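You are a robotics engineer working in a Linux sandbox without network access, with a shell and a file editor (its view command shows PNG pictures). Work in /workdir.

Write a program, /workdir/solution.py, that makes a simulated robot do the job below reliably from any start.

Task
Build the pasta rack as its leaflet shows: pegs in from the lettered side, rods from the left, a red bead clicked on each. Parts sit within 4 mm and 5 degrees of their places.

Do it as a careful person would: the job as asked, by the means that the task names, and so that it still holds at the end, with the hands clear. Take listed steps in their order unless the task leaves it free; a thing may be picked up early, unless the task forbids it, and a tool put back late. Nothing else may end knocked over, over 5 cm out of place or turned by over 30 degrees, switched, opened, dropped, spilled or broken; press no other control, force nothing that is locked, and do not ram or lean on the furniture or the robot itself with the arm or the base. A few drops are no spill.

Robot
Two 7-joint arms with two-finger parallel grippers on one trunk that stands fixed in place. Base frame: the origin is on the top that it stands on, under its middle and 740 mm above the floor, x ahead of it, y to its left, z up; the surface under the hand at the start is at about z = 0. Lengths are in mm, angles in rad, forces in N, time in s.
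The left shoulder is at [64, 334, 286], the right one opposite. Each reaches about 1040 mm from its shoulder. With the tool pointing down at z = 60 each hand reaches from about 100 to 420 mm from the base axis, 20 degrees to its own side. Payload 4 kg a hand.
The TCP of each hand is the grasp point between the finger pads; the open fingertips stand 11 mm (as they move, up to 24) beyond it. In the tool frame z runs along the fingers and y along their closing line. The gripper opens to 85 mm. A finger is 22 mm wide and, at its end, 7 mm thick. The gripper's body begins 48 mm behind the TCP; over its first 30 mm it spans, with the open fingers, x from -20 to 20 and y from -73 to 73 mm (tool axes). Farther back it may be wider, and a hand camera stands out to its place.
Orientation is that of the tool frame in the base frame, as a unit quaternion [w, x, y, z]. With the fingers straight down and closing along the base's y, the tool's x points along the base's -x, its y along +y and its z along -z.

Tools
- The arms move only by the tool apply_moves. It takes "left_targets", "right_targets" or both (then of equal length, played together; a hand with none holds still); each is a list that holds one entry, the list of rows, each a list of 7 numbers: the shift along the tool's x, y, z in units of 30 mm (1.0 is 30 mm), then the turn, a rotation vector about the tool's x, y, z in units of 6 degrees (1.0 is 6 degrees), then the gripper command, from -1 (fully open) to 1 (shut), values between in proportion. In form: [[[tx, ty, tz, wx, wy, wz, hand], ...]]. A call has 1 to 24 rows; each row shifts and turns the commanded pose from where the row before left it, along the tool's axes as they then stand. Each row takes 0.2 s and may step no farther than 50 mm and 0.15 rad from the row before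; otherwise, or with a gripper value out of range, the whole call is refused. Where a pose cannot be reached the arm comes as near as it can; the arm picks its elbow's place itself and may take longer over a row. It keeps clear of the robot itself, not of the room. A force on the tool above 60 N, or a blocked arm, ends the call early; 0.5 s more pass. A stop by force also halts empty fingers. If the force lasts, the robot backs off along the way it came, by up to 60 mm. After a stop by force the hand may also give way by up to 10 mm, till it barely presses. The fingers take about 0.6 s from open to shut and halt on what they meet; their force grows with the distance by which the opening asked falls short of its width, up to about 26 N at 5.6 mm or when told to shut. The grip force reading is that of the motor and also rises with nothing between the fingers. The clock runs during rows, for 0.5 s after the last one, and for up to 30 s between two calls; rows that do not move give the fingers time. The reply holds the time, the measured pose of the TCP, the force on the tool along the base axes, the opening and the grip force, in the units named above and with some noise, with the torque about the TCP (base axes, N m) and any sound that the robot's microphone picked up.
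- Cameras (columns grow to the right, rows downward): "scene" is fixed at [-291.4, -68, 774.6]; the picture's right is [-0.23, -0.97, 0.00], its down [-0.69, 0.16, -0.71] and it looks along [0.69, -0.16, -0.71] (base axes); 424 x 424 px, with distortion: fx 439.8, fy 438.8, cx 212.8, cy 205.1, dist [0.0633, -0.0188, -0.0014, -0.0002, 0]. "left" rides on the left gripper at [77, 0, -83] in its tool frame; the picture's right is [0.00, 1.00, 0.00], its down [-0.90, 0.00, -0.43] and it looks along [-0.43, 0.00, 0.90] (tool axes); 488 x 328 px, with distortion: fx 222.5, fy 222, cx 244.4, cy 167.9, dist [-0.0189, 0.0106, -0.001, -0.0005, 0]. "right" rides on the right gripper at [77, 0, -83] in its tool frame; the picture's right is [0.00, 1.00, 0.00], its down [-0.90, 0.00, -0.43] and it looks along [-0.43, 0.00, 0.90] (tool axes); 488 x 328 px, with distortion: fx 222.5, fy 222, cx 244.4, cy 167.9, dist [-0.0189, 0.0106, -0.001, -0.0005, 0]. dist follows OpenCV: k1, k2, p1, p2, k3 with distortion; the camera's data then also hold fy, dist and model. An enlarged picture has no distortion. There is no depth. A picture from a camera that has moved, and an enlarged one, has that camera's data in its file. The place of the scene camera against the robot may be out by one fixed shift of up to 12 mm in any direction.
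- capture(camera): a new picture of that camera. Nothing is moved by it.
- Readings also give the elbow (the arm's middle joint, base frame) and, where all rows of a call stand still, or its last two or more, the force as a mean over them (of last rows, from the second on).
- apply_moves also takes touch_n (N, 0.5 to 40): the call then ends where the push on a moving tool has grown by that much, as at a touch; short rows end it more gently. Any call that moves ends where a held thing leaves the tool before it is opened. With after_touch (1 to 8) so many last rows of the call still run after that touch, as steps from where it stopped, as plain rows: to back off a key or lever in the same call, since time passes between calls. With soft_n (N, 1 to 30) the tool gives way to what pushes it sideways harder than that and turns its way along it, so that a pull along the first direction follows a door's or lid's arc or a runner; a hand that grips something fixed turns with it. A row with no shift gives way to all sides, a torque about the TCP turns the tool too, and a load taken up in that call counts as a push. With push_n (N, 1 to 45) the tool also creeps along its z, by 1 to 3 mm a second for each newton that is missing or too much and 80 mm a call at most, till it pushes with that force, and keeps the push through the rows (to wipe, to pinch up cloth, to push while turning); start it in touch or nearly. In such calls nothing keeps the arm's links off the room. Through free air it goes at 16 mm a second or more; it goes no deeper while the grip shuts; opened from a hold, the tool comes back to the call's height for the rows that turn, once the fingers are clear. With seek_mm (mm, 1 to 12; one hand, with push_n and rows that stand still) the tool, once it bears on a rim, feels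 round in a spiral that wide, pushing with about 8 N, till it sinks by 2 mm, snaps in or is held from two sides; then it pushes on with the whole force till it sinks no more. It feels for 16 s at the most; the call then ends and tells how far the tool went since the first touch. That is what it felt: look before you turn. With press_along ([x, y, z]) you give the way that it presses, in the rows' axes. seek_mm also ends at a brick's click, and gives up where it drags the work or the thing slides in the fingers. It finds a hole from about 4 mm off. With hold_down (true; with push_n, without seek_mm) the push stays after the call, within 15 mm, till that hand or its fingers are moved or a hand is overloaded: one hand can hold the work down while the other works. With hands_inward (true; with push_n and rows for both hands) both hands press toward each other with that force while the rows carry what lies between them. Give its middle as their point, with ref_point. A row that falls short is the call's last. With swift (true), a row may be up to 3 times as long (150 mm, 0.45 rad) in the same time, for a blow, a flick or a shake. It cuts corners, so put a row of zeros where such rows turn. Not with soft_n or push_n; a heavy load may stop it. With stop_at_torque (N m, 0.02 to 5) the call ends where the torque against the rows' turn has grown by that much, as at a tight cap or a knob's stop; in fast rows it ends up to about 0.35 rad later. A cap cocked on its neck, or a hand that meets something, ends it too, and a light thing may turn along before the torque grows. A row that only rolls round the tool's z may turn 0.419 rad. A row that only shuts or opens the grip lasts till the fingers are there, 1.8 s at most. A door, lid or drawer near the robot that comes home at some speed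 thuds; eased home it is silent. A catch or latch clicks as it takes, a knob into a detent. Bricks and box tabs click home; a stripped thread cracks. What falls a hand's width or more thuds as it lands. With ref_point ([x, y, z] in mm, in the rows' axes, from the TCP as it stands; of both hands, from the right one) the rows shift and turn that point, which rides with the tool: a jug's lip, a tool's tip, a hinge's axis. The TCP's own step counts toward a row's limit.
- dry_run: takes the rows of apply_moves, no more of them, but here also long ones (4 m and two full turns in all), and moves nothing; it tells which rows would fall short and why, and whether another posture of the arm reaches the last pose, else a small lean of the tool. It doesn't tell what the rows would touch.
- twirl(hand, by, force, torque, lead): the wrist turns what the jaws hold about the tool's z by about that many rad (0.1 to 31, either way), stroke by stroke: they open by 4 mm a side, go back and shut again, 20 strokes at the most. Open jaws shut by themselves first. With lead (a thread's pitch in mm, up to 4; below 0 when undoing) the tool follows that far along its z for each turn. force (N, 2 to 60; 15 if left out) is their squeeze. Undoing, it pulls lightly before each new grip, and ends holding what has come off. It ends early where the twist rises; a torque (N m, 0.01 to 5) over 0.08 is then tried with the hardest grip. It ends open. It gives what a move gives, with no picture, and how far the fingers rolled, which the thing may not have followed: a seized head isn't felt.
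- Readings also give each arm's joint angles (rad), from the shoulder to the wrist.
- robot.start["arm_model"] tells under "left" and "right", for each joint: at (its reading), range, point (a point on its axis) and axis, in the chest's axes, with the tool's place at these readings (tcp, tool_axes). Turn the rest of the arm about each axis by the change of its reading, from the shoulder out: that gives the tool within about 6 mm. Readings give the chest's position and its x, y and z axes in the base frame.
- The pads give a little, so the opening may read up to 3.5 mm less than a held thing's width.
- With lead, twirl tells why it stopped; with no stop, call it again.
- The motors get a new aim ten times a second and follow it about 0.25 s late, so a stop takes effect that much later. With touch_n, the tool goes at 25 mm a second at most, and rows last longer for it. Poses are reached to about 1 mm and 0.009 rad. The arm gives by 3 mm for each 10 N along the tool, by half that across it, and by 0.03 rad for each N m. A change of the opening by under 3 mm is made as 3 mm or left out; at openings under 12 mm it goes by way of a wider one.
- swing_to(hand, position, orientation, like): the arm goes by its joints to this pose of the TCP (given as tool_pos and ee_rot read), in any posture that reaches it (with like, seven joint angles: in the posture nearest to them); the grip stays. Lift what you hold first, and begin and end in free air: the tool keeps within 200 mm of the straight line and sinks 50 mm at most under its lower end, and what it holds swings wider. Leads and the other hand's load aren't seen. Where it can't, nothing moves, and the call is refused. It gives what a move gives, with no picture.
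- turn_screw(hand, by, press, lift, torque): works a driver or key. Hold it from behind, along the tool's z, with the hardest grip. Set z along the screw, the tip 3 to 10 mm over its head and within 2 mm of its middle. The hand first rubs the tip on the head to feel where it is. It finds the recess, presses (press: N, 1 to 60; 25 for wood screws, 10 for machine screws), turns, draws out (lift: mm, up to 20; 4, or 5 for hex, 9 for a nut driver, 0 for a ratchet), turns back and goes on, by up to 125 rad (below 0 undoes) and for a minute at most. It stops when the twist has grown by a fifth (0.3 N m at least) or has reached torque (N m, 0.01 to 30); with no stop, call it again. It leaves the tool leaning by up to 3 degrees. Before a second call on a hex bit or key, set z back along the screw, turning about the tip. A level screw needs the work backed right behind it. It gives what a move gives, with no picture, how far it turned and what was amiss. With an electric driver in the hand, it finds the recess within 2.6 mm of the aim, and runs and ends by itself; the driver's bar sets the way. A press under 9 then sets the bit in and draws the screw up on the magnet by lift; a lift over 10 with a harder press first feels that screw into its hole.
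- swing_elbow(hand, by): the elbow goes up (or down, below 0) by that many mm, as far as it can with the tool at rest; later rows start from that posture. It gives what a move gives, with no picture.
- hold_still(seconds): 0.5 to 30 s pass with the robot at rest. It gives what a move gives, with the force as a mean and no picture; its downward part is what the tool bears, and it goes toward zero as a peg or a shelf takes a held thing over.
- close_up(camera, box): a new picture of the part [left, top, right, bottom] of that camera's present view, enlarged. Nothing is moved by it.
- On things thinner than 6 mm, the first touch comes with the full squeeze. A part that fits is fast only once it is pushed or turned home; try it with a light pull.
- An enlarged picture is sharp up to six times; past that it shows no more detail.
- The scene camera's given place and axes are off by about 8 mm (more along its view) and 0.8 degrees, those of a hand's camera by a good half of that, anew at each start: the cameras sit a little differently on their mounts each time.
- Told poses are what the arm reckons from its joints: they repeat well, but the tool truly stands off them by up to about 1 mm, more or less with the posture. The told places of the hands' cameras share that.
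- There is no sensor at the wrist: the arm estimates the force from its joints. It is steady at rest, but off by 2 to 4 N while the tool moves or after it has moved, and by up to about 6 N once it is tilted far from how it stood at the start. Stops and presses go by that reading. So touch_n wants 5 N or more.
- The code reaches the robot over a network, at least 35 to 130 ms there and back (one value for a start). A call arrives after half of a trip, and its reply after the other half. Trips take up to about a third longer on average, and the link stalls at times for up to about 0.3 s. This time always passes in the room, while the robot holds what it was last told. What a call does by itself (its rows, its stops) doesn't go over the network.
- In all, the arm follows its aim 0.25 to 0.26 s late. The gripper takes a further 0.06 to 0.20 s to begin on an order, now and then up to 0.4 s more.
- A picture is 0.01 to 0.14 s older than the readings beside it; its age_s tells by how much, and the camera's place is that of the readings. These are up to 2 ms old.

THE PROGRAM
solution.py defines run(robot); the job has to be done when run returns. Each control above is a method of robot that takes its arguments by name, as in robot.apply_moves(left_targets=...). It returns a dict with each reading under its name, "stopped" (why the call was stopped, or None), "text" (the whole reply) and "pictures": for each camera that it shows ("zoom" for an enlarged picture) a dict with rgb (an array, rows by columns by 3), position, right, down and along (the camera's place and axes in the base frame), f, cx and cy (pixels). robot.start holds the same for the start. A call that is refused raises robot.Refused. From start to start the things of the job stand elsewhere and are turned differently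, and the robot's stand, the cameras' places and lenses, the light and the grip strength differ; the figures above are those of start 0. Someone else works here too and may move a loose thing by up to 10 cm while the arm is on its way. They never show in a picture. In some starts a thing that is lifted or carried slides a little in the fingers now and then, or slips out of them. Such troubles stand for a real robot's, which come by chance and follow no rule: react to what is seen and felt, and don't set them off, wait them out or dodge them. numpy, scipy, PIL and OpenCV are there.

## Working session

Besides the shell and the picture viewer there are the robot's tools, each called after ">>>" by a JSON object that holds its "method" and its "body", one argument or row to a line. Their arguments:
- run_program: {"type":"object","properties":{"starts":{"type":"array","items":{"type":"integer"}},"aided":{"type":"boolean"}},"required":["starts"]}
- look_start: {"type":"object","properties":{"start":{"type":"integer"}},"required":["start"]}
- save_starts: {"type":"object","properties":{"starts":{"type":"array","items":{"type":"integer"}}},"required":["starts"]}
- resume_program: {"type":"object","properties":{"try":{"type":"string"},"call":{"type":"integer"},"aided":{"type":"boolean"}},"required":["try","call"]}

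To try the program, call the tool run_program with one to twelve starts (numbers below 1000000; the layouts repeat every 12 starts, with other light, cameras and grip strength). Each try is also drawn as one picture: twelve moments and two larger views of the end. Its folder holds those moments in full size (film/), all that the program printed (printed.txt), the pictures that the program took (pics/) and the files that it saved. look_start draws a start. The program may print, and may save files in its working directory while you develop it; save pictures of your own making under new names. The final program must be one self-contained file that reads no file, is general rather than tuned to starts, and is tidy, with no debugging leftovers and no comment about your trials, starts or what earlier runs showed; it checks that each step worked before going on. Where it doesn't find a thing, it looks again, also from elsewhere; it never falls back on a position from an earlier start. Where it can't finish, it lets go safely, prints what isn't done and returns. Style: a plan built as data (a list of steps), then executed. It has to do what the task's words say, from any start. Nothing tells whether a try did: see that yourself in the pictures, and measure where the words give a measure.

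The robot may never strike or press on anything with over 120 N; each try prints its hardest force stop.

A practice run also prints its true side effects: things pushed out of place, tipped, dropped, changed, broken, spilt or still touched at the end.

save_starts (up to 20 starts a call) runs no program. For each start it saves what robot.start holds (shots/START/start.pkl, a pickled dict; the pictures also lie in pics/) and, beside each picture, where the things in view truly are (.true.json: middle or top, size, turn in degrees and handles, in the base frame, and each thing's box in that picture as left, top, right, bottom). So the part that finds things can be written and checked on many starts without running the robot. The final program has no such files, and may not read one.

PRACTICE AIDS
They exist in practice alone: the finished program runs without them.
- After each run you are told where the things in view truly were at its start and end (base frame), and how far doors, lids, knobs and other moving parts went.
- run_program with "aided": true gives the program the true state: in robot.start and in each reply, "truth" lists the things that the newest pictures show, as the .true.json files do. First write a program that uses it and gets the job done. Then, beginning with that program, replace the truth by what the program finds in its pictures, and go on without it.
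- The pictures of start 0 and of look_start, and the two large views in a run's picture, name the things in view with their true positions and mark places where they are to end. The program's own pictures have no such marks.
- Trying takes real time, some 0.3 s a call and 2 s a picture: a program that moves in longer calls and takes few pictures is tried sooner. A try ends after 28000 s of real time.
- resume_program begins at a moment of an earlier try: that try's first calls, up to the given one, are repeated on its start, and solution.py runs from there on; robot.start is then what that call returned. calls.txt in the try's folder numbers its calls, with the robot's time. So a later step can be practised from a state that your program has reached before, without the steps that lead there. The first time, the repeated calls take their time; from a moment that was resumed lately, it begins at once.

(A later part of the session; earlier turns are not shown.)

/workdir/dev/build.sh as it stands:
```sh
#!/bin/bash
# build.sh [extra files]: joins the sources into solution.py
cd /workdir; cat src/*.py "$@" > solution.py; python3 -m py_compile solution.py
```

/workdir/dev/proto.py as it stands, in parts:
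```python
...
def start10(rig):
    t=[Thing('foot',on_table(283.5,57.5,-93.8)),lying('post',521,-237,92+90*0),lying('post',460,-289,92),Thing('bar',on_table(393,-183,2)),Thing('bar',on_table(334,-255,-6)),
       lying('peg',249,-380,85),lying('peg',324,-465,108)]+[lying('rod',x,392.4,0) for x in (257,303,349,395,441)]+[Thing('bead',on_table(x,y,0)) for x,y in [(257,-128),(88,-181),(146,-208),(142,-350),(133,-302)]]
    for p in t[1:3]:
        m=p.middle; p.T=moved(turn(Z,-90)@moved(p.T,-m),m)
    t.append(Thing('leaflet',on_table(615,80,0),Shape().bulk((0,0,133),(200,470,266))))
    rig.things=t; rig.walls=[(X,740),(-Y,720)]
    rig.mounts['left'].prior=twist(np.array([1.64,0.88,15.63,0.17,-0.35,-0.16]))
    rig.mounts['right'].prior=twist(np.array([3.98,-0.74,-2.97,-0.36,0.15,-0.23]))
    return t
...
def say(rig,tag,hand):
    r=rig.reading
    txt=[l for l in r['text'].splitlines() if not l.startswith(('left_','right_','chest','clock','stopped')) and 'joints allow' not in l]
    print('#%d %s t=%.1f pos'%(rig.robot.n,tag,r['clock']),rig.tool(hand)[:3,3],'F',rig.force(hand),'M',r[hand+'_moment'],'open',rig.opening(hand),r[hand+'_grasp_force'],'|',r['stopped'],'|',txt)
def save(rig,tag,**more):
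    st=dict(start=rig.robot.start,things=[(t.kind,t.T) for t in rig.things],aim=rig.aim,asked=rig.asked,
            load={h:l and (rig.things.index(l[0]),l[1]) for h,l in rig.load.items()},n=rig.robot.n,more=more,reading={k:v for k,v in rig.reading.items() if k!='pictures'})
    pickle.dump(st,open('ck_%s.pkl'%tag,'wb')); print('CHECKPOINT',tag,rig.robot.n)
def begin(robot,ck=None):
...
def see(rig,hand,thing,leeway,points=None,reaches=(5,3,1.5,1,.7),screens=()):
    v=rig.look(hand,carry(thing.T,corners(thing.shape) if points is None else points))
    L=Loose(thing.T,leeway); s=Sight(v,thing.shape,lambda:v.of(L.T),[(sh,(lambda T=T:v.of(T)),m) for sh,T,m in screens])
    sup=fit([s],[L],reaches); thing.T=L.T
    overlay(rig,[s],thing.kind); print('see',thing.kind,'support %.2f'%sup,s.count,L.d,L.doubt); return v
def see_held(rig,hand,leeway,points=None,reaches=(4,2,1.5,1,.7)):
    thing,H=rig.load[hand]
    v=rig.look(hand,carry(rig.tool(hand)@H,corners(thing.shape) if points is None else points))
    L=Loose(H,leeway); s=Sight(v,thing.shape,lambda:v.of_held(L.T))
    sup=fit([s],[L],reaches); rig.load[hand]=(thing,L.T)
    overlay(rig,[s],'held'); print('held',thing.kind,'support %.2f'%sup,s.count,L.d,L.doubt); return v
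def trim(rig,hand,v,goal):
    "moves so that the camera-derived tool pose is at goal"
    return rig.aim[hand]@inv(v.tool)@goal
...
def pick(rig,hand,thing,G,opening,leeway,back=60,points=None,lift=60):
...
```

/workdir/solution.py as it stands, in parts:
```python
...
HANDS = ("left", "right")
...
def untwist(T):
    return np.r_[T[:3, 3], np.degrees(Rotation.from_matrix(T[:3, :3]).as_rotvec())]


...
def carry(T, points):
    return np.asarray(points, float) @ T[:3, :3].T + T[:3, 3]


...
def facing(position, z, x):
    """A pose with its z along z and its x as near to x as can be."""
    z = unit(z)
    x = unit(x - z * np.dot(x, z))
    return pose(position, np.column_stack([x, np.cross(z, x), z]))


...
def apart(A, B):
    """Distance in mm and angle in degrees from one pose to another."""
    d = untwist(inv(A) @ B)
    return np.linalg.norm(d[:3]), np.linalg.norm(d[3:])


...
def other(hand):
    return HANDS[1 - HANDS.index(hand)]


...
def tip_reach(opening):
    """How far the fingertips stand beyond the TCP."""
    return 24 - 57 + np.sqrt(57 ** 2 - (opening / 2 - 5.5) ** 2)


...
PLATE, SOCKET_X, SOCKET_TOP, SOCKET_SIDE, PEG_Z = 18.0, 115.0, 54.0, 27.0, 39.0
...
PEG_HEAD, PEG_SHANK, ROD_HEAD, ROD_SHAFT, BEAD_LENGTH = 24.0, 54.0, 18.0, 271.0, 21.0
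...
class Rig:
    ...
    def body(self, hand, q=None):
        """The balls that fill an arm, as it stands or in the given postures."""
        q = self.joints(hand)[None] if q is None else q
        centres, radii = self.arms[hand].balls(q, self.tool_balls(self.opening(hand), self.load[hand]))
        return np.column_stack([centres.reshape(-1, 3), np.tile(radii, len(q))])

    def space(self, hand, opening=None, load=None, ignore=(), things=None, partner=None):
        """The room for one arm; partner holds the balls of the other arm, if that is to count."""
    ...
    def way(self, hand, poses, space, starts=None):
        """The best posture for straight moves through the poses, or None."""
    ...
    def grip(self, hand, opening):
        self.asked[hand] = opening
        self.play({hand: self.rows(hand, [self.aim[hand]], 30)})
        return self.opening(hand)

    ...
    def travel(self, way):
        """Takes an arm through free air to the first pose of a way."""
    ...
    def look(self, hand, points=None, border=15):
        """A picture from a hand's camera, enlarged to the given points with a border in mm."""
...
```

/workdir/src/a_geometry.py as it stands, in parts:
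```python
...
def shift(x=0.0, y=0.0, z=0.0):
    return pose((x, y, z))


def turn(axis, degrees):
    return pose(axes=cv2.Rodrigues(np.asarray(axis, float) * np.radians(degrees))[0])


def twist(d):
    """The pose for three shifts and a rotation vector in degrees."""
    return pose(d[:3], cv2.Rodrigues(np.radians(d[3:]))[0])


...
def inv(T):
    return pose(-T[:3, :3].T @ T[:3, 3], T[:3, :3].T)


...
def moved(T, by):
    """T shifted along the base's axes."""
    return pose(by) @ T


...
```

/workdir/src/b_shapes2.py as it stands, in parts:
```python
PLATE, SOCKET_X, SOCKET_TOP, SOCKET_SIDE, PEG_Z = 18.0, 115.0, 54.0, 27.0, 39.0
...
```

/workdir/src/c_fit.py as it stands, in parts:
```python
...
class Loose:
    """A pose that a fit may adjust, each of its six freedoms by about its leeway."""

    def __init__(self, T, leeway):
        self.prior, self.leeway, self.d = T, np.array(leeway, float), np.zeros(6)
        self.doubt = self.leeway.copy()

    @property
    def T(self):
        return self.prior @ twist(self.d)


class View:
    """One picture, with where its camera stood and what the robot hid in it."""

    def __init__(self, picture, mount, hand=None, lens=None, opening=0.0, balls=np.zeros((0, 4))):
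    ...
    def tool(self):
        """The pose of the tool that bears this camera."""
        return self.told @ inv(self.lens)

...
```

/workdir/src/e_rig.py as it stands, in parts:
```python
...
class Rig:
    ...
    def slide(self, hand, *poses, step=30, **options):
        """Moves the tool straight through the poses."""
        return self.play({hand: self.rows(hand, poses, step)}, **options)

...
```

View /tmp/m.png

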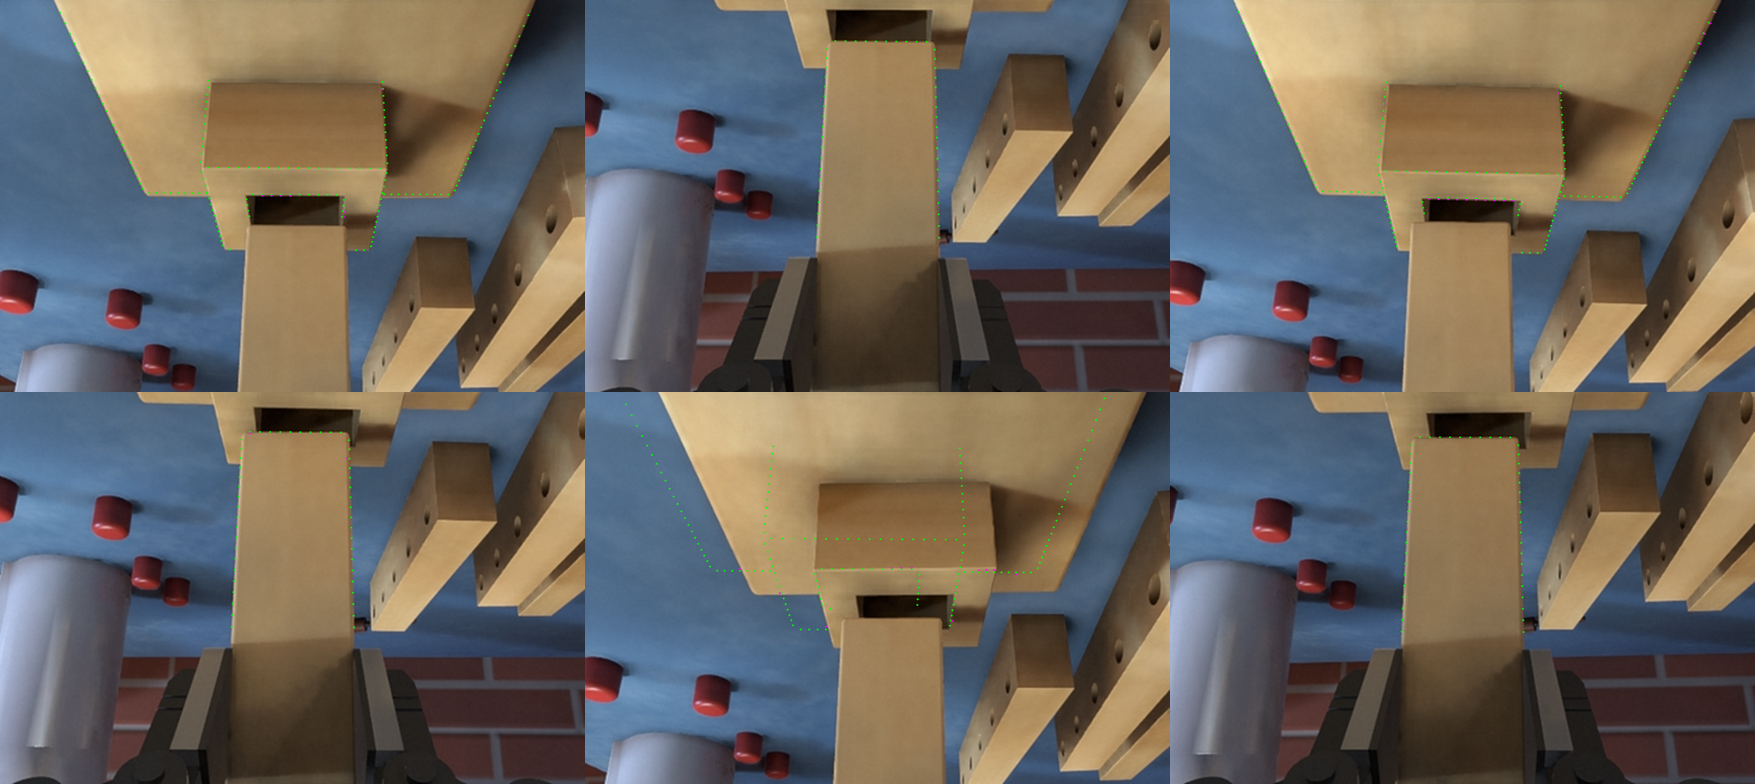

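```bash
cd /workdir; python3 - <<'EOF'
s=open('src/c_fit.py').read()
s=s.replace('''    """A pose that a fit may adjust, each of its six freedoms by about its leeway."""

    def __init__(self, T, leeway):
        self.prior, self.leeway, self.d = T, np.array(leeway, float), np.zeros(6)
        self.doubt = self.leeway.copy()

    @property
    def T(self):
        return self.prior @ twist(self.d)
''','''    """A pose that a fit may adjust, each of its six freedoms by about its leeway.

    The freedoms are along and about the axes of the pivot, a pose given like T itself.
    """

    def __init__(self, T, leeway, pivot=None):
        self.pivot = T if pivot is None else pivot
        self.rest, self.leeway, self.d = inv(self.pivot) @ T, np.array(leeway, float), np.zeros(6)
        self.doubt = self.leeway.copy()

    @property
    def T(self):
        return self.pivot @ twist(self.d) @ self.rest
''')
open('src/c_fit.py','w').write(s)
s=open('dev/proto.py').read()
s=s.replace(".prior=twist",".pivot=twist").replace("L=Loose(H,leeway);","L=Loose(H,leeway,shift(z=14));")
open('dev/proto.py','w').write(s)
EOF
cat > dev/x3.py <<'EOF'
def run(robot):
    rig,t=begin(robot,'/workdir/runs/009_start10/ck_post1.pkl'); hand='right'; foot=t[0]; post=t[1]; sx=1
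    goal=lambda h,e=np.eye(4): foot.T@shift(sx*SOCKET_X,0,SOCKET_TOP+h)@turn(Z,180)@e@inv(rig.load[hand][1])
    for e in [(1.5,0,0,0,0,0),(-1.5,0,0,0,0,0),(0,1.5,0,0,0,0),(0,-2.5,0,0,0,0),(2.5,0,0,0,0,0),(-2.5,0,0,0,0,0),(0,0,0,0,0,2),(0,0,0,0,0,-4),(0,0,0,2,0,0),(0,0,0,0,2.5,0)]:
        rig.slide(hand,goal(12),step=10)
        v=see(rig,hand,foot,(2,2,.2,.1,.1,1),points=[(sx*SOCKET_X+a,b,c) for a in (-30,30) for b in (-40,40) for c in (18,90)],screens=[(post.shape,rig.tool(hand)@rig.load[hand][1],2)])
        v=see_held(rig,hand,(1,.5,1,.5,1.5,.5),points=[(0,0,0),(0,0,80)])
        T=trim(rig,hand,v,goal(3,twist(np.array(e,float)))); rig.slide(hand,T,step=5)
        rig.slide(hand,moved(T,-40*Z),step=3,touch_n=7); say(rig,str(e),hand)
        rig.slide(hand,T,step=8)
EOF
dev/build.sh dev/proto.py dev/x3.py
```

```text
(no output)
```

>>> {"method": "resume_program", "body": {
  "try": "009_start10",
  "call": 25
}}

```text
start 10: the program ran to its end; ended at 97 s after 60 calls; force stops 0; side effects: pr post0 is still touched; picture: runs/012_start10/film.png
truly, at the start (base frame, mm): rack foot middle [283.0, 58.0, 27.0], turned -94.0 degrees; rack post middle [521.0, -237.0, 9.0], turned 92.0 degrees; cross bar middle [393.0, -183.0, 22.0], turned 2.0 degrees; locking peg middle [249.0, -380.0, 8.0], turned -95.0 degrees; rack post middle [460.0, -289.0, 9.0], turned 92.0 degrees; cross bar middle [334.0, -255.0, 22.0], turned -6.0 degrees; locking peg middle [324.0, -465.0, 8.0], turned -72.0 degrees; drying rod middle [257.0, 393.0, 19.0], turned 0.0 degrees; drying rod middle [303.0, 392.0, 19.0], turned 0.0 degrees; drying rod middle [349.0, 392.0, 19.0], turned 0.0 degrees; drying rod middle [395.0, 392.0, 19.0], turned 0.0 degrees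; drying rod middle [441.0, 392.0, 19.0], turned 0.0 degrees; end bead middle [257.0, -128.0, 11.0], turned -57.0 degrees; end bead middle [88.0, -181.0, 11.0], turned -26.0 degrees; end bead middle [146.0, -208.0, 11.0], turned -114.0 degrees; end bead middle [142.0, -350.0, 11.0], turned -123.0 degrees
truly, at the end (base frame, mm): rack foot middle [282.0, 58.0, 27.0], turned -94.0 degrees; rack post middle [273.0, -51.0, 171.0], turned -94.0 degrees; cross bar middle [393.0, -183.0, 22.0], turned 2.0 degrees; locking peg middle [249.0, -380.0, 8.0], turned -95.0 degrees; rack post middle [460.0, -289.0, 9.0], turned 92.0 degrees; cross bar middle [334.0, -255.0, 22.0], turned -6.0 degrees; locking peg middle [324.0, -465.0, 8.0], turned -72.0 degrees; drying rod middle [257.0, 393.0, 19.0], turned 0.0 degrees; drying rod middle [303.0, 392.0, 19.0], turned 0.0 degrees; drying rod middle [349.0, 392.0, 19.0], turned 0.0 degrees; drying rod middle [395.0, 392.0, 19.0], turned 0.0 degrees; drying rod middle [441.0, 392.0, 19.0], turned 0.0 degrees; end bead middle [257.0, -128.0, 11.0], turned -57.0 degrees; end bead middle [88.0, -181.0, 11.0], turned -26.0 degrees; end bead middle [146.0, -208.0, 11.0], turned -114.0 degrees; end bead middle [133.0, -302.0, 11.0], turned 43.0 degrees
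): the force on the tool changed by as much as was asked; the commanded pose now lies on the row's line, as far along as the tool got | []
see foot support 0.81 160 [ 0.12 -0.27  0.02  0.   -0.01  0.03] [0.39 0.77 0.18 0.09 0.09 0.4 ]
held post support 0.98 48 [ 0.   -0.01 -0.05  0.    0.02  0.01] [0.75 0.28 0.87 0.43 1.   0.43]
#60 (-2.5, 0, 0, 0, 0, 0) t=74.8 pos [274.4 -41.  138.6] F [0.7 0.5 0.5] M [-0.13, 0.12, -0.05] open 30.0 44.4 | stopped in row 4 (right hand): the force on the tool changed by as much as was asked; the commanded pose now lies on the row's line, as far along as the tool got | []
see foot support 0.81 158 [ 0.13 -0.19  0.01  0.   -0.01 -0.01] [0.38 0.79 0.18 0.09 0.09 0.41]
held post support 0.98 48 [ 0.02  0.01 -0.04  0.01  0.02 -0.  ] [0.75 0.28 0.87 0.43 1.   0.43]
#66 (0, 0, 0, 0, 0, 2) t=79.3 pos [272.8 -37.8 138.6] F [ 1.2 -1.   0.5] M [0.07, 0.15, -0.17] open 30.0 44.4 | stopped in row 4 (right hand): the force on the tool changed by as much as was asked; the commanded pose now lies on the row's line, as far along as the tool got | []
see foot support 0.80 160 [-0.46  0.18 -0.03  0.01  0.01 -0.04] [0.39 0.76 0.18 0.09 0.09 0.4 ]
held post support 1.00 48 [-0.   -0.   -0.03 -0.    0.01  0.01] [0.75 0.28 0.87 0.43 1.   0.43]
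#72 (0, 0, 0, 0, 0, -4) t=84.2 pos [275.  -39.  137.9] F [ 0.  -0.7  0.7] M [0.15, 0.01, 0.05] open 30.0 44.2 | stopped in row 4 (right hand): the force on the tool changed by as much as was asked; the commanded pose now lies on the row's line, as far along as the tool got | []
see foot support 0.81 160 [ 0.12  0.09  0.01  0.   -0.01  0.05] [0.4  0.77 0.18 0.09 0.09 0.4 ]
held post support 0.98 48 [ 0.02  0.01 -0.03  0.01  0.02 -0.01] [0.75 0.28 0.87 0.43 1.   0.42]
#78 (0, 0, 0, 2, 0, 0) t=90.2 pos [276.5 -38.8 120.3] F [ 0.8 -1.  -3. ] M [-0.08, -0.13, -0.23] open 30.0 44.8 | stopped in row 10 (right hand): the force on the tool changed by as much as was asked; the commanded pose now lies on the row's line, as far along as the tool got | []
see foot support 0.81 159 [ 0.22 -0.09  0.04  0.   -0.02 -0.04] [0.38 0.79 0.18 0.09 0.09 0.4 ]
held post support 0.96 48 [-0.01  0.01 -0.02  0.01 -0.04 -0.  ] [0.75 0.28 0.87 0.43 1.01 0.43]
#84 (0, 0, 0, 0, 2.5, 0) t=96.2 pos [274.  -35.7 124.9] F [ 0.4 -1.6  0.8] M [0.14, -0.06, 0.06] open 30.0 44.5 | stopped in row 8 (right hand): the force on the tool changed by as much as was asked; the commanded pose now lies on the row's line, as far along as the tool got | []
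```

```bash
cd /workdir; cut -c1-200 runs/012_start10/printed.txt
```

```text
see foot support 0.81 160 [ 0.09 -0.23  0.03  0.   -0.02 -0.03] [0.4  0.77 0.18 0.09 0.09 0.4 ]
held post support 1.00 48 [-0.02 -0.   -0.16 -0.01  0.06  0.02] [0.75 0.28 0.87 0.43 0.99 0.42]
#30 (1.5, 0, 0, 0, 0, 0) t=45.0 pos [275.9 -38.2 104.6] F [-0.9 -1.7  0.6] M [0.07, -0.16, 0.13] open 30.0 45.0 | stopped in row 14 (right hand): the force on the tool changed by as much as was asked;
see foot support 0.81 160 [-0.35  0.27  0.01  0.   -0.01 -0.01] [0.39 0.76 0.18 0.09 0.09 0.39]
held post support 0.96 48 [-0.01 -0.   -0.12  0.01  0.02  0.01] [0.75 0.28 0.87 0.43 1.   0.43]
#36 (-1.5, 0, 0, 0, 0, 0) t=52.4 pos [275.9 -39.2 104.7] F [ 0.9 -0.5  6. ] M [0.05, 0.16, 0.01] open 30.0 43.7 | None | []
see foot support 0.81 160 [ 0.29 -0.1   0.03  0.01 -0.02 -0.06] [0.43 0.78 0.18 0.09 0.09 0.4 ]
held post support 1.00 48 [ 0.01 -0.02 -0.09  0.01  0.06 -0.  ] [0.75 0.28 0.87 0.43 0.99 0.42]
#42 (0, 1.5, 0, 0, 0, 0) t=60.4 pos [274.9 -38.5 104.7] F [ 0.6 -0.6  0.7] M [-0.01, -0.04, -0.08] open 30.0 44.4 | stopped in row 14 (right hand): the force on the tool changed by as much as was aske
see foot support 0.83 159 [-0.05 -1.07  0.02  0.   -0.01 -0.46] [0.38 0.78 0.18 0.09 0.09 0.4 ]
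held post support 0.98 48 [ 0.    0.01 -0.07  0.02 -0.01 -0.01] [0.75 0.28 0.87 0.43 1.   0.43]
#48 (0, -2.5, 0, 0, 0, 0) t=65.7 pos [276.  -37.8 139. ] F [ 1.8 -1.9  0.3] M [0.08, 0.15, -0.24] open 30.0 44.6 | stopped in row 4 (right hand): the force on the tool changed by as much as was asked;
see foot support 0.81 159 [ 0.09  0.15  0.03  0.   -0.02  0.03] [0.38 0.79 0.18 0.09 0.09 0.41]
held post support 0.96 48 [ 0.01  0.01 -0.07  0.01  0.01 -0.  ] [0.75 0.28 0.87 0.43 1.   0.43]
#54 (2.5, 0, 0, 0, 0, 0) t=70.2 pos [274.6 -36.3 138.6] F [ 0.4 -1.2 -0.4] M [0.01, 0.04, -0.1] open 30.0 44.2 | stopped in row 4 (right hand): the force on the tool changed by as much as was asked; t
see foot support 0.81 160 [ 0.12 -0.27  0.02  0.   -0.01  0.03] [0.39 0.77 0.18 0.09 0.09 0.4 ]
held post support 0.98 48 [ 0.   -0.01 -0.05  0.    0.02  0.01] [0.75 0.28 0.87 0.43 1.   0.43]
#60 (-2.5, 0, 0, 0, 0, 0) t=74.8 pos [274.4 -41.  138.6] F [0.7 0.5 0.5] M [-0.13, 0.12, -0.05] open 30.0 44.4 | stopped in row 4 (right hand): the force on the tool changed by as much as was asked; t
see foot support 0.81 158 [ 0.13 -0.19  0.01  0.   -0.01 -0.01] [0.38 0.79 0.18 0.09 0.09 0.41]
held post support 0.98 48 [ 0.02  0.01 -0.04  0.01  0.02 -0.  ] [0.75 0.28 0.87 0.43 1.   0.43]
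#66 (0, 0, 0, 0, 0, 2) t=79.3 pos [272.8 -37.8 138.6] F [ 1.2 -1.   0.5] M [0.07, 0.15, -0.17] open 30.0 44.4 | stopped in row 4 (right hand): the force on the tool changed by as much as was asked; th
see foot support 0.80 160 [-0.46  0.18 -0.03  0.01  0.01 -0.04] [0.39 0.76 0.18 0.09 0.09 0.4 ]
held post support 1.00 48 [-0.   -0.   -0.03 -0.    0.01  0.01] [0.75 0.28 0.87 0.43 1.   0.43]
#72 (0, 0, 0, 0, 0, -4) t=84.2 pos [275.  -39.  137.9] F [ 0.  -0.7  0.7] M [0.15, 0.01, 0.05] open 30.0 44.2 | stopped in row 4 (right hand): the force on the tool changed by as much as was asked; th
see foot support 0.81 160 [ 0.12  0.09  0.01  0.   -0.01  0.05] [0.4  0.77 0.18 0.09 0.09 0.4 ]
held post support 0.98 48 [ 0.02  0.01 -0.03  0.01  0.02 -0.01] [0.75 0.28 0.87 0.43 1.   0.42]
#78 (0, 0, 0, 2, 0, 0) t=90.2 pos [276.5 -38.8 120.3] F [ 0.8 -1.  -3. ] M [-0.08, -0.13, -0.23] open 30.0 44.8 | stopped in row 10 (right hand): the force on the tool changed by as much as was asked;
see foot support 0.81 159 [ 0.22 -0.09  0.04  0.   -0.02 -0.04] [0.38 0.79 0.18 0.09 0.09 0.4 ]
held post support 0.96 48 [-0.01  0.01 -0.02  0.01 -0.04 -0.  ] [0.75 0.28 0.87 0.43 1.01 0.43]
#84 (0, 0, 0, 0, 2.5, 0) t=96.2 pos [274.  -35.7 124.9] F [ 0.4 -1.6  0.8] M [0.14, -0.06, 0.06] open 30.0 44.5 | stopped in row 8 (right hand): the force on the tool changed by as much as was asked; 
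```

```bash
cd /workdir; cat >> dev/proto.py <<'EOF'

def tilt_grasp(point,down,toward,tilt,camera,floor,opening):
    "fingers lean by tilt from down to toward; their lowest corner is floor below the point; pad chord centred on the point"
    a=np.radians(tilt); z=np.cos(a)*down+np.sin(a)*toward; x=np.cos(a)*toward-np.sin(a)*down
    s=np.sign(tilt) or 1
    corner=tip_reach(opening)*z-s*11*x
    a=abs(a); ahead=min(floor/max(np.tan(a),1e-6),(22-0)*np.cos(a)+0); ahead=min(floor/max(np.tan(a),1e-6),22/np.cos(a)-floor*np.tan(a)); behind=floor*np.tan(a)
    mid=s*(ahead-behind)/2
    return facing(np.array(point,float)+floor*down-mid*toward-corner,z,camera*x)
def choose(rig,thing,grasps,goals,opening,path,hands=HANDS,ignore=(),lift=60):
    best=None
    for hand in hands:
        sp=rig.space(hand,opening,ignore=[thing])
        for G in grasps:
            T=thing.T@G
            w=rig.way(hand,[T@shift(z=-60),T,moved(T,lift*Z)],sp)
            if not w: continue
            sp2=rig.space(hand,opening,ignore=[thing]+list(ignore))
            for g in goals:
                w2=rig.way(hand,[p@G for p in path(g)]+[g@G@shift(z=-50)],sp2)
                if w2 and (not best or w.cost+w2.cost<best[0]): best=(w.cost+w2.cost,hand,G,g)
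    print('choose',best and (best[0],best[1],untwist(best[2]),untwist(best[3])))
    return best[1:]
def park(rig,hand):
    s=1 if hand=='left' else -1
    T=facing((330,s*600,380),-Z,-X)
    if apart(T,rig.tool(hand))[0]>20: rig.travel(rig.way(hand,[T],rig.space(hand,load=rig.load[hand])))
HELD=(1,.5,1,.5,1.5,.5)
def goto(rig,hand,poses,ignore=()):
    sp=rig.space(hand,load=rig.load[hand],partner=rig.body(other(hand)),ignore=ignore)
    w=rig.way(hand,poses,sp); print('place way',w and w.cost); rig.travel(w)
def release(rig,hand,opening,back=50):
    rig.grip(hand,opening); rig.load[hand]=None
    rig.slide(hand,rig.aim[hand]@shift(z=-back),step=15)
def held_screen(rig,hand): return [(rig.load[hand][0].shape,rig.tool(hand)@rig.load[hand][1],2)]
def do_post(rig,t,post,sx):
    foot=t[0]; seat=foot.T@shift(sx*SOCKET_X,0,20)
    hand,G,g=choose(rig,post,[facing((17.7,0,85),-X-Z,X-Z)],[seat,seat@turn(Z,180)],45,lambda g:[moved(g,70*Z),g]); rel=inv(foot.T)@g
    park(rig,other(hand)); pick(rig,hand,post,G,45,(0.3,4,4,3,.2,.2))
    goal=lambda h: moved(foot.T@rel,(34+h)*Z)@inv(rig.load[hand][1])
    goto(rig,hand,[goal(40),goal(-34)],ignore=[foot]); rig.slide(hand,goal(12),step=10)
    see(rig,hand,foot,(2,2,.2,.1,.1,1),points=[(sx*SOCKET_X+a,b,c) for a in (-30,30) for b in (-40,40) for c in (18,90)],screens=held_screen(rig,hand))
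    v=see_held(rig,hand,HELD,points=[(0,0,0),(0,0,80)])
    T=trim(rig,hand,v,goal(3)); rig.slide(hand,T,step=5); rig.slide(hand,moved(T,-42*Z),step=3,touch_n=10); say(rig,'in',hand)
    post.T=rig.look(hand).tool@rig.load[hand][1]; print('post in foot',untwist(inv(foot.T@rel)@post.T)); release(rig,hand,45)
def do_peg(rig,t,peg,sx):
    foot=t[0]; seat=foot.T@facing((sx*SOCKET_X,-SOCKET_SIDE,PEG_Z),Y,Z)
    hand,G,g=choose(rig,peg,[tilt_grasp((0,0,-14),-X,Z,a,-1,6,16) for a in (25,35)],[seat@turn(Z,r) for r in (0,25,-25)],30,lambda g:[g@shift(z=-75),g@shift(z=-2)]); rel=inv(foot.T)@g
    park(rig,other(hand)); pick(rig,hand,peg,G,30,(0.3,4,4,5,1,0))
    see_held(rig,hand,(1,.5,1,1,3,1))
    goal=lambda h: foot.T@rel@shift(z=-PEG_SHANK-h)@inv(rig.load[hand][1])
    goto(rig,hand,[goal(25),goal(-50)],ignore=t[:3]); rig.slide(hand,goal(8),step=10)
    see(rig,hand,foot,(2,2,.2,.1,.1,1),points=[(sx*SOCKET_X+a,b,c) for a in (-30,30) for b in (-65,27) for c in (18,60)],screens=held_screen(rig,hand))
    v=see_held(rig,hand,(1,.5,1,1,3,1))
    T=trim(rig,hand,v,goal(3)); rig.slide(hand,T,step=5); rig.look(hand,carry(foot.T@rel,[(0,0,0)]),25); save(rig,'peg%d'%sx,rel=rel,hand=hand)
    for d in (10,25,45,58):
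        rig.slide(hand,moved(T,d*(foot.T@rel)[:3,2]),step=3,touch_n=7); say(rig,'in %d'%d,hand)
        see(rig,hand,foot,(2,2,.2,.1,.1,1),points=[(sx*SOCKET_X+a,b,c) for a in (-30,30) for b in (-65,27) for c in (18,60)],screens=held_screen(rig,hand))
    peg.T=rig.look(hand).tool@rig.load[hand][1]; print('peg in foot',untwist(inv(foot.T@rel)@peg.T)); release(rig,hand,26); rig.look(hand,carry(foot.T@rel,[(0,0,0)]),35)
EOF
cat > dev/x4.py <<'EOF'
def run(robot):
    rig,t=begin(robot,'/workdir/runs/009_start10/ck_end.pkl'); foot=t[0]
    t[1].T=foot.T@shift(SOCKET_X,0,20)
    do_post(rig,t,t[2],-1); save(rig,'posts')
    do_peg(rig,t,t[5],-1); save(rig,'pegA')
    do_peg(rig,t,t[6],1); save(rig,'pegs')
EOF
dev/build.sh dev/proto.py dev/x4.py; python3 - <<'EOF'
exec(open('/workdir/solution.py').read())
class R: start=pickle.load(open('/workdir/shots/10/start.pkl','rb')); Refused=Exception
rig,t=begin(R,'/workdir/runs/009_start10/ck_end.pkl'); foot=t[0];t[1].T=foot.T@shift(SOCKET_X,0,20)
for a in (0,25,45): print(a,tilt_grasp((0,0,-14),-X,Z,a,-1,6,16)[:3,3])
seat=foot.T@shift(-SOCKET_X,0,20); t0=time.time()
choose(rig,t[2],[facing((17.7,0,85),-X-Z,X-Z)],[seat,seat@turn(Z,180)],45,lambda g:[moved(g,70*Z),g]); t[2].T=seat
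for peg,sx in ((t[5],-1),(t[6],1)):
    seat=foot.T@facing((sx*SOCKET_X,-SOCKET_SIDE,PEG_Z),Y,Z)
    choose(rig,peg,[tilt_grasp((0,0,-14),-X,Z,a,-1,6,16) for a in (25,35)],[seat@turn(Z,r) for r in (0,25,-25)],30,lambda g:[g@shift(z=-75),g@shift(z=-2)])
print(time.time()-t0)
EOF
```

```text
0 [ 17.95   0.   -14.  ]
25 [ 20.35   0.   -19.18]
45 [ 18.71   0.   -23.15]
choose NoneTraceback (most recent call last):
  File "<stdin>", line 6, in <module>
  File "<string>", line 1000, in choose
TypeError: 'NoneType' object is not subscriptable
```

```bash
cd /workdir; cat dev/handgrid.py; ls runs/00[234]_start5 runs/00[34]_start5/pics | head -90; sed -n '/^def run/,$p' runs/004_start5/solution.py
```

```text
import pickle,sys
sys.path.insert(0,'dev')
from base import *
st,data=pickle.load(open('runs/005_start10/data.pkl','rb'))
ims=[]
for tag,h,P,r in data[:6]:
    C=np.column_stack([P['right'],P['down'],P['along']])
    z=tag.endswith('z'); S=0.4 if z else 0.9
    top=450 if z else 700
    xs=330+(np.arange(620)-310)*S; zs=top-np.arange(480)*S
    X=np.stack(np.broadcast_arrays(xs[None,:],250.,zs[:,None]),-1)
    q=(X-P['position'])@C
    im=cv2.remap(P['rgb'],(P['f']*q[...,0]/q[...,2]+P['cx']).astype('f4'),(P['f']*q[...,1]/q[...,2]+P['cy']).astype('f4'),cv2.INTER_CUBIC)
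    im=(255*(im/255.)**.55).astype(np.uint8)
    st_=20 if z else 50
    for a in range(-300,301,st_):
        u=int(310+a/S); cv2.line(im,(u,0),(u,480),(0,255,0) if a else (255,255,0),1); cv2.putText(im,str(a),(u+1,12),0,.35,(255,255,255),1)
    for a in range(-40 if z else -50,401,st_):
        v=int((top-300-a)/S); cv2.line(im,(0,v),(620,v),(0,255,0) if a else (255,255,0),1); cv2.putText(im,str(a),(1,v-2),0,.35,(255,255,255),1)
    ims.append(im)
cv2.imwrite('/tmp/m.png',np.vstack([np.hstack(ims[0::2]),np.hstack(ims[1::2])])[...,::-1])
cv2.imwrite('/tmp/p.png',data[6][2]['rgb'][...,::-1])
runs/002_start5:
calls.txt
film
film.png
pics
printed.txt
solution.py

runs/003_start5:
calls.txt
film
film.png
pics
printed.txt
solution.py

runs/003_start5/pics:
000_left.json
000_left.png
000_right.json
000_right.png
000_scene.json
000_scene.png
002_zoom.json
002_zoom.png
004_zoom.json
004_zoom.png
007_zoom.json
007_zoom.png
009_zoom.json
009_zoom.png
010_zoom.json
010_zoom.png
011_zoom.json
011_zoom.png
015_zoom.json
015_zoom.png
016_zoom.json
016_zoom.png
018_zoom.json
018_zoom.png
019_zoom.json
019_zoom.png
020_zoom.json
020_zoom.png
023_zoom.json
023_zoom.png
024_zoom.json
024_zoom.png
025_zoom.json
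025_zoom.png
027_zoom.json
027_zoom.png

runs/004_start5:
calls.txt
film
film.png
pics
printed.txt
solution.py

runs/004_start5/pics:
000_left.json
000_left.png
000_right.json
000_right.png
000_scene.json
000_scene.png
051_zoom.json
051_zoom.png
054_zoom.json
054_zoom.png
059_zoom.json
059_zoom.png
060_right.json
060_right.png
def run(robot):
    b=Bot(robot)
    h='right'
    def show(t,r):
        b.last=r
        print(t,r['clock'],r[h+'_tool_pos'],r[h+'_ee_rot'],r[h+'_joint angles'],r[h+'_wrist_force'],r[h+'_grip_width'],r['stopped'])
    am=lambda rows,**k: robot.apply_moves(right_targets=[rows],**k)
    show('start',robot.start)
    for i in range(3): show('zero',am([[0,0,0,0,0,0,-1]]))
    for i in range(4): show('x+0.3',am([[-.01,0,0,0,0,0,-1]]))
    for i in range(4): show('x-0.3',am([[.01,0,0,0,0,0,-1]]))
    for i in range(4): show('y+0.3',am([[0,.01,0,0,0,0,-1]]))
    for i in range(2):
        show('y-120',am([[0,-1,0,0,0,0,-1]]*4)); show('hold',robot.hold_still(seconds=1)); show('zero',am([[0,0,0,0,0,0,-1]]))
        show('y+120',am([[0,1,0,0,0,0,-1]]*4)); show('hold',robot.hold_still(seconds=1)); show('zero',am([[0,0,0,0,0,0,-1]]))
    show('z+90',am([[0,0,1,0,0,0,-1]]*3))
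    show('z-90',am([[0,0,-1,0,0,0,-1]]*3))
    r=robot.dry_run(right_targets=[[[0,0,0,0,0,20,-1],[0,0,0,0,0,20,-1],[-30,0,0,0,0,0,-1]]]); print(r)
    r=robot.dry_run(right_targets=[[[0,0,0,0,0,-2,-1],[0,-3,0,0,0,0,-1]]]); print(r)
    r=robot.swing_to(hand=h,position=[350,-200,300],orientation=[0,0,1,0]); show('swing',r); print(r['text'])
    q=list(r[h+'_joint angles']); q[0]+=.8;q[2]+=.8
    r=robot.swing_to(hand=h,position=[350,-200,300],orientation=[0,0,1,0],like=q); show('swing like %s'%q,r)
    for i in range(2): show('zero',am([[0,0,0,0,0,0,-1]]*5))
    for i in range(2):
        show('z+90',am([[0,0,1,0,0,0,-1]]*3))
        show('z-90',am([[0,0,-1,0,0,0,-1]]*3))
    r=robot.swing_to(hand=h,position=[350,-200,300],orientation=[0,1,0,0]); show('swing',r)
    for g in [1,0.9,0.5,0,-0.5,-1]:
        r=am([[0,0,0,0,0,0,g]]); show('grip %s'%g,r); print(r[h+'_grasp_force'])
        if g in (1,0.5,-1): robot.close_up(camera=h,box=[74,100,414,328])
    r=robot.capture(camera=h); print(r.keys(), r['text'])
```

```bash
cd /workdir; python3 dev/handgrid.py
```

```text
(no output)
```

View /tmp/m.png

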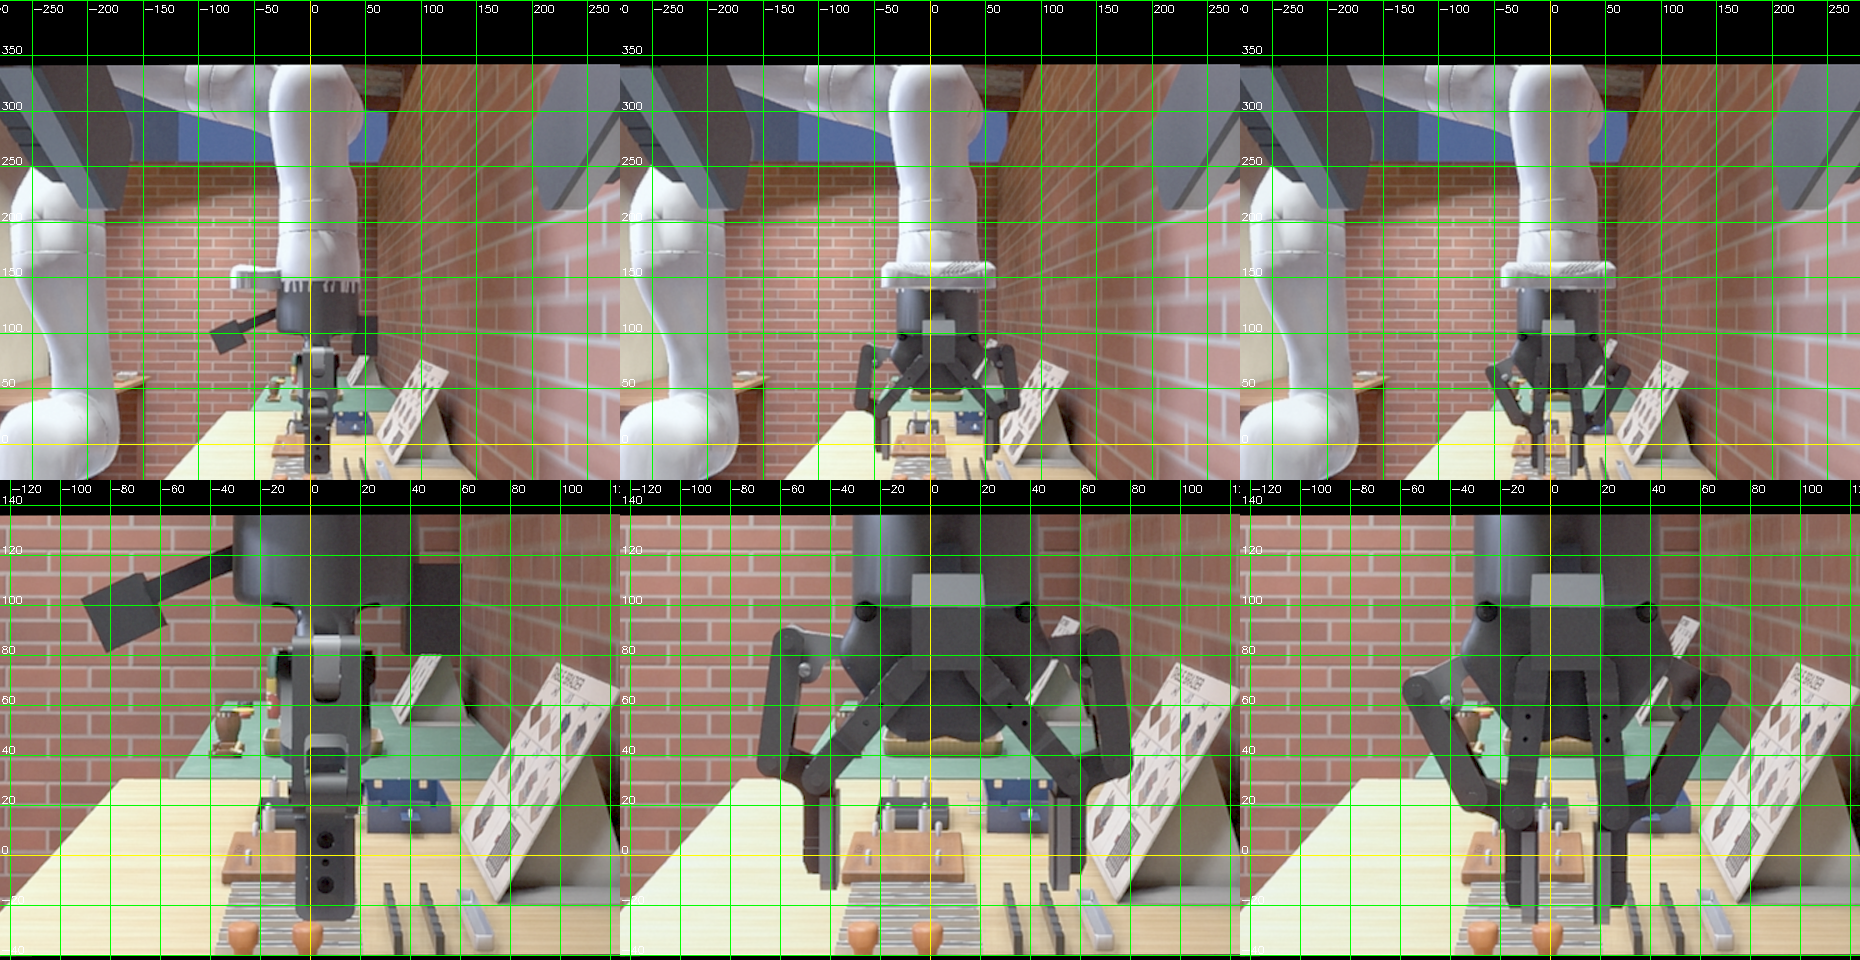

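```bash
cd /workdir; python3 - <<'EOF'
import pickle,cv2,numpy as np
st,data=pickle.load(open('runs/005_start10/data.pkl','rb'))
ims=[cv2.resize((255*(d[2]['rgb']/255.)**.5).astype(np.uint8),None,fx=1.9,fy=1.9,interpolation=cv2.INTER_CUBIC) for d in data[:4]]
print([d[0] for d in data[:7]])
cv2.imwrite('/tmp/m.png',np.vstack([np.hstack([i[:620] for i in ims[:2]]),np.hstack([i[:620] for i in ims[2:]])])[...,::-1])
EOF
```

```text
['side', 'sidez', 'front_open', 'front_openz', 'front20', 'front20z', 'pole']
```

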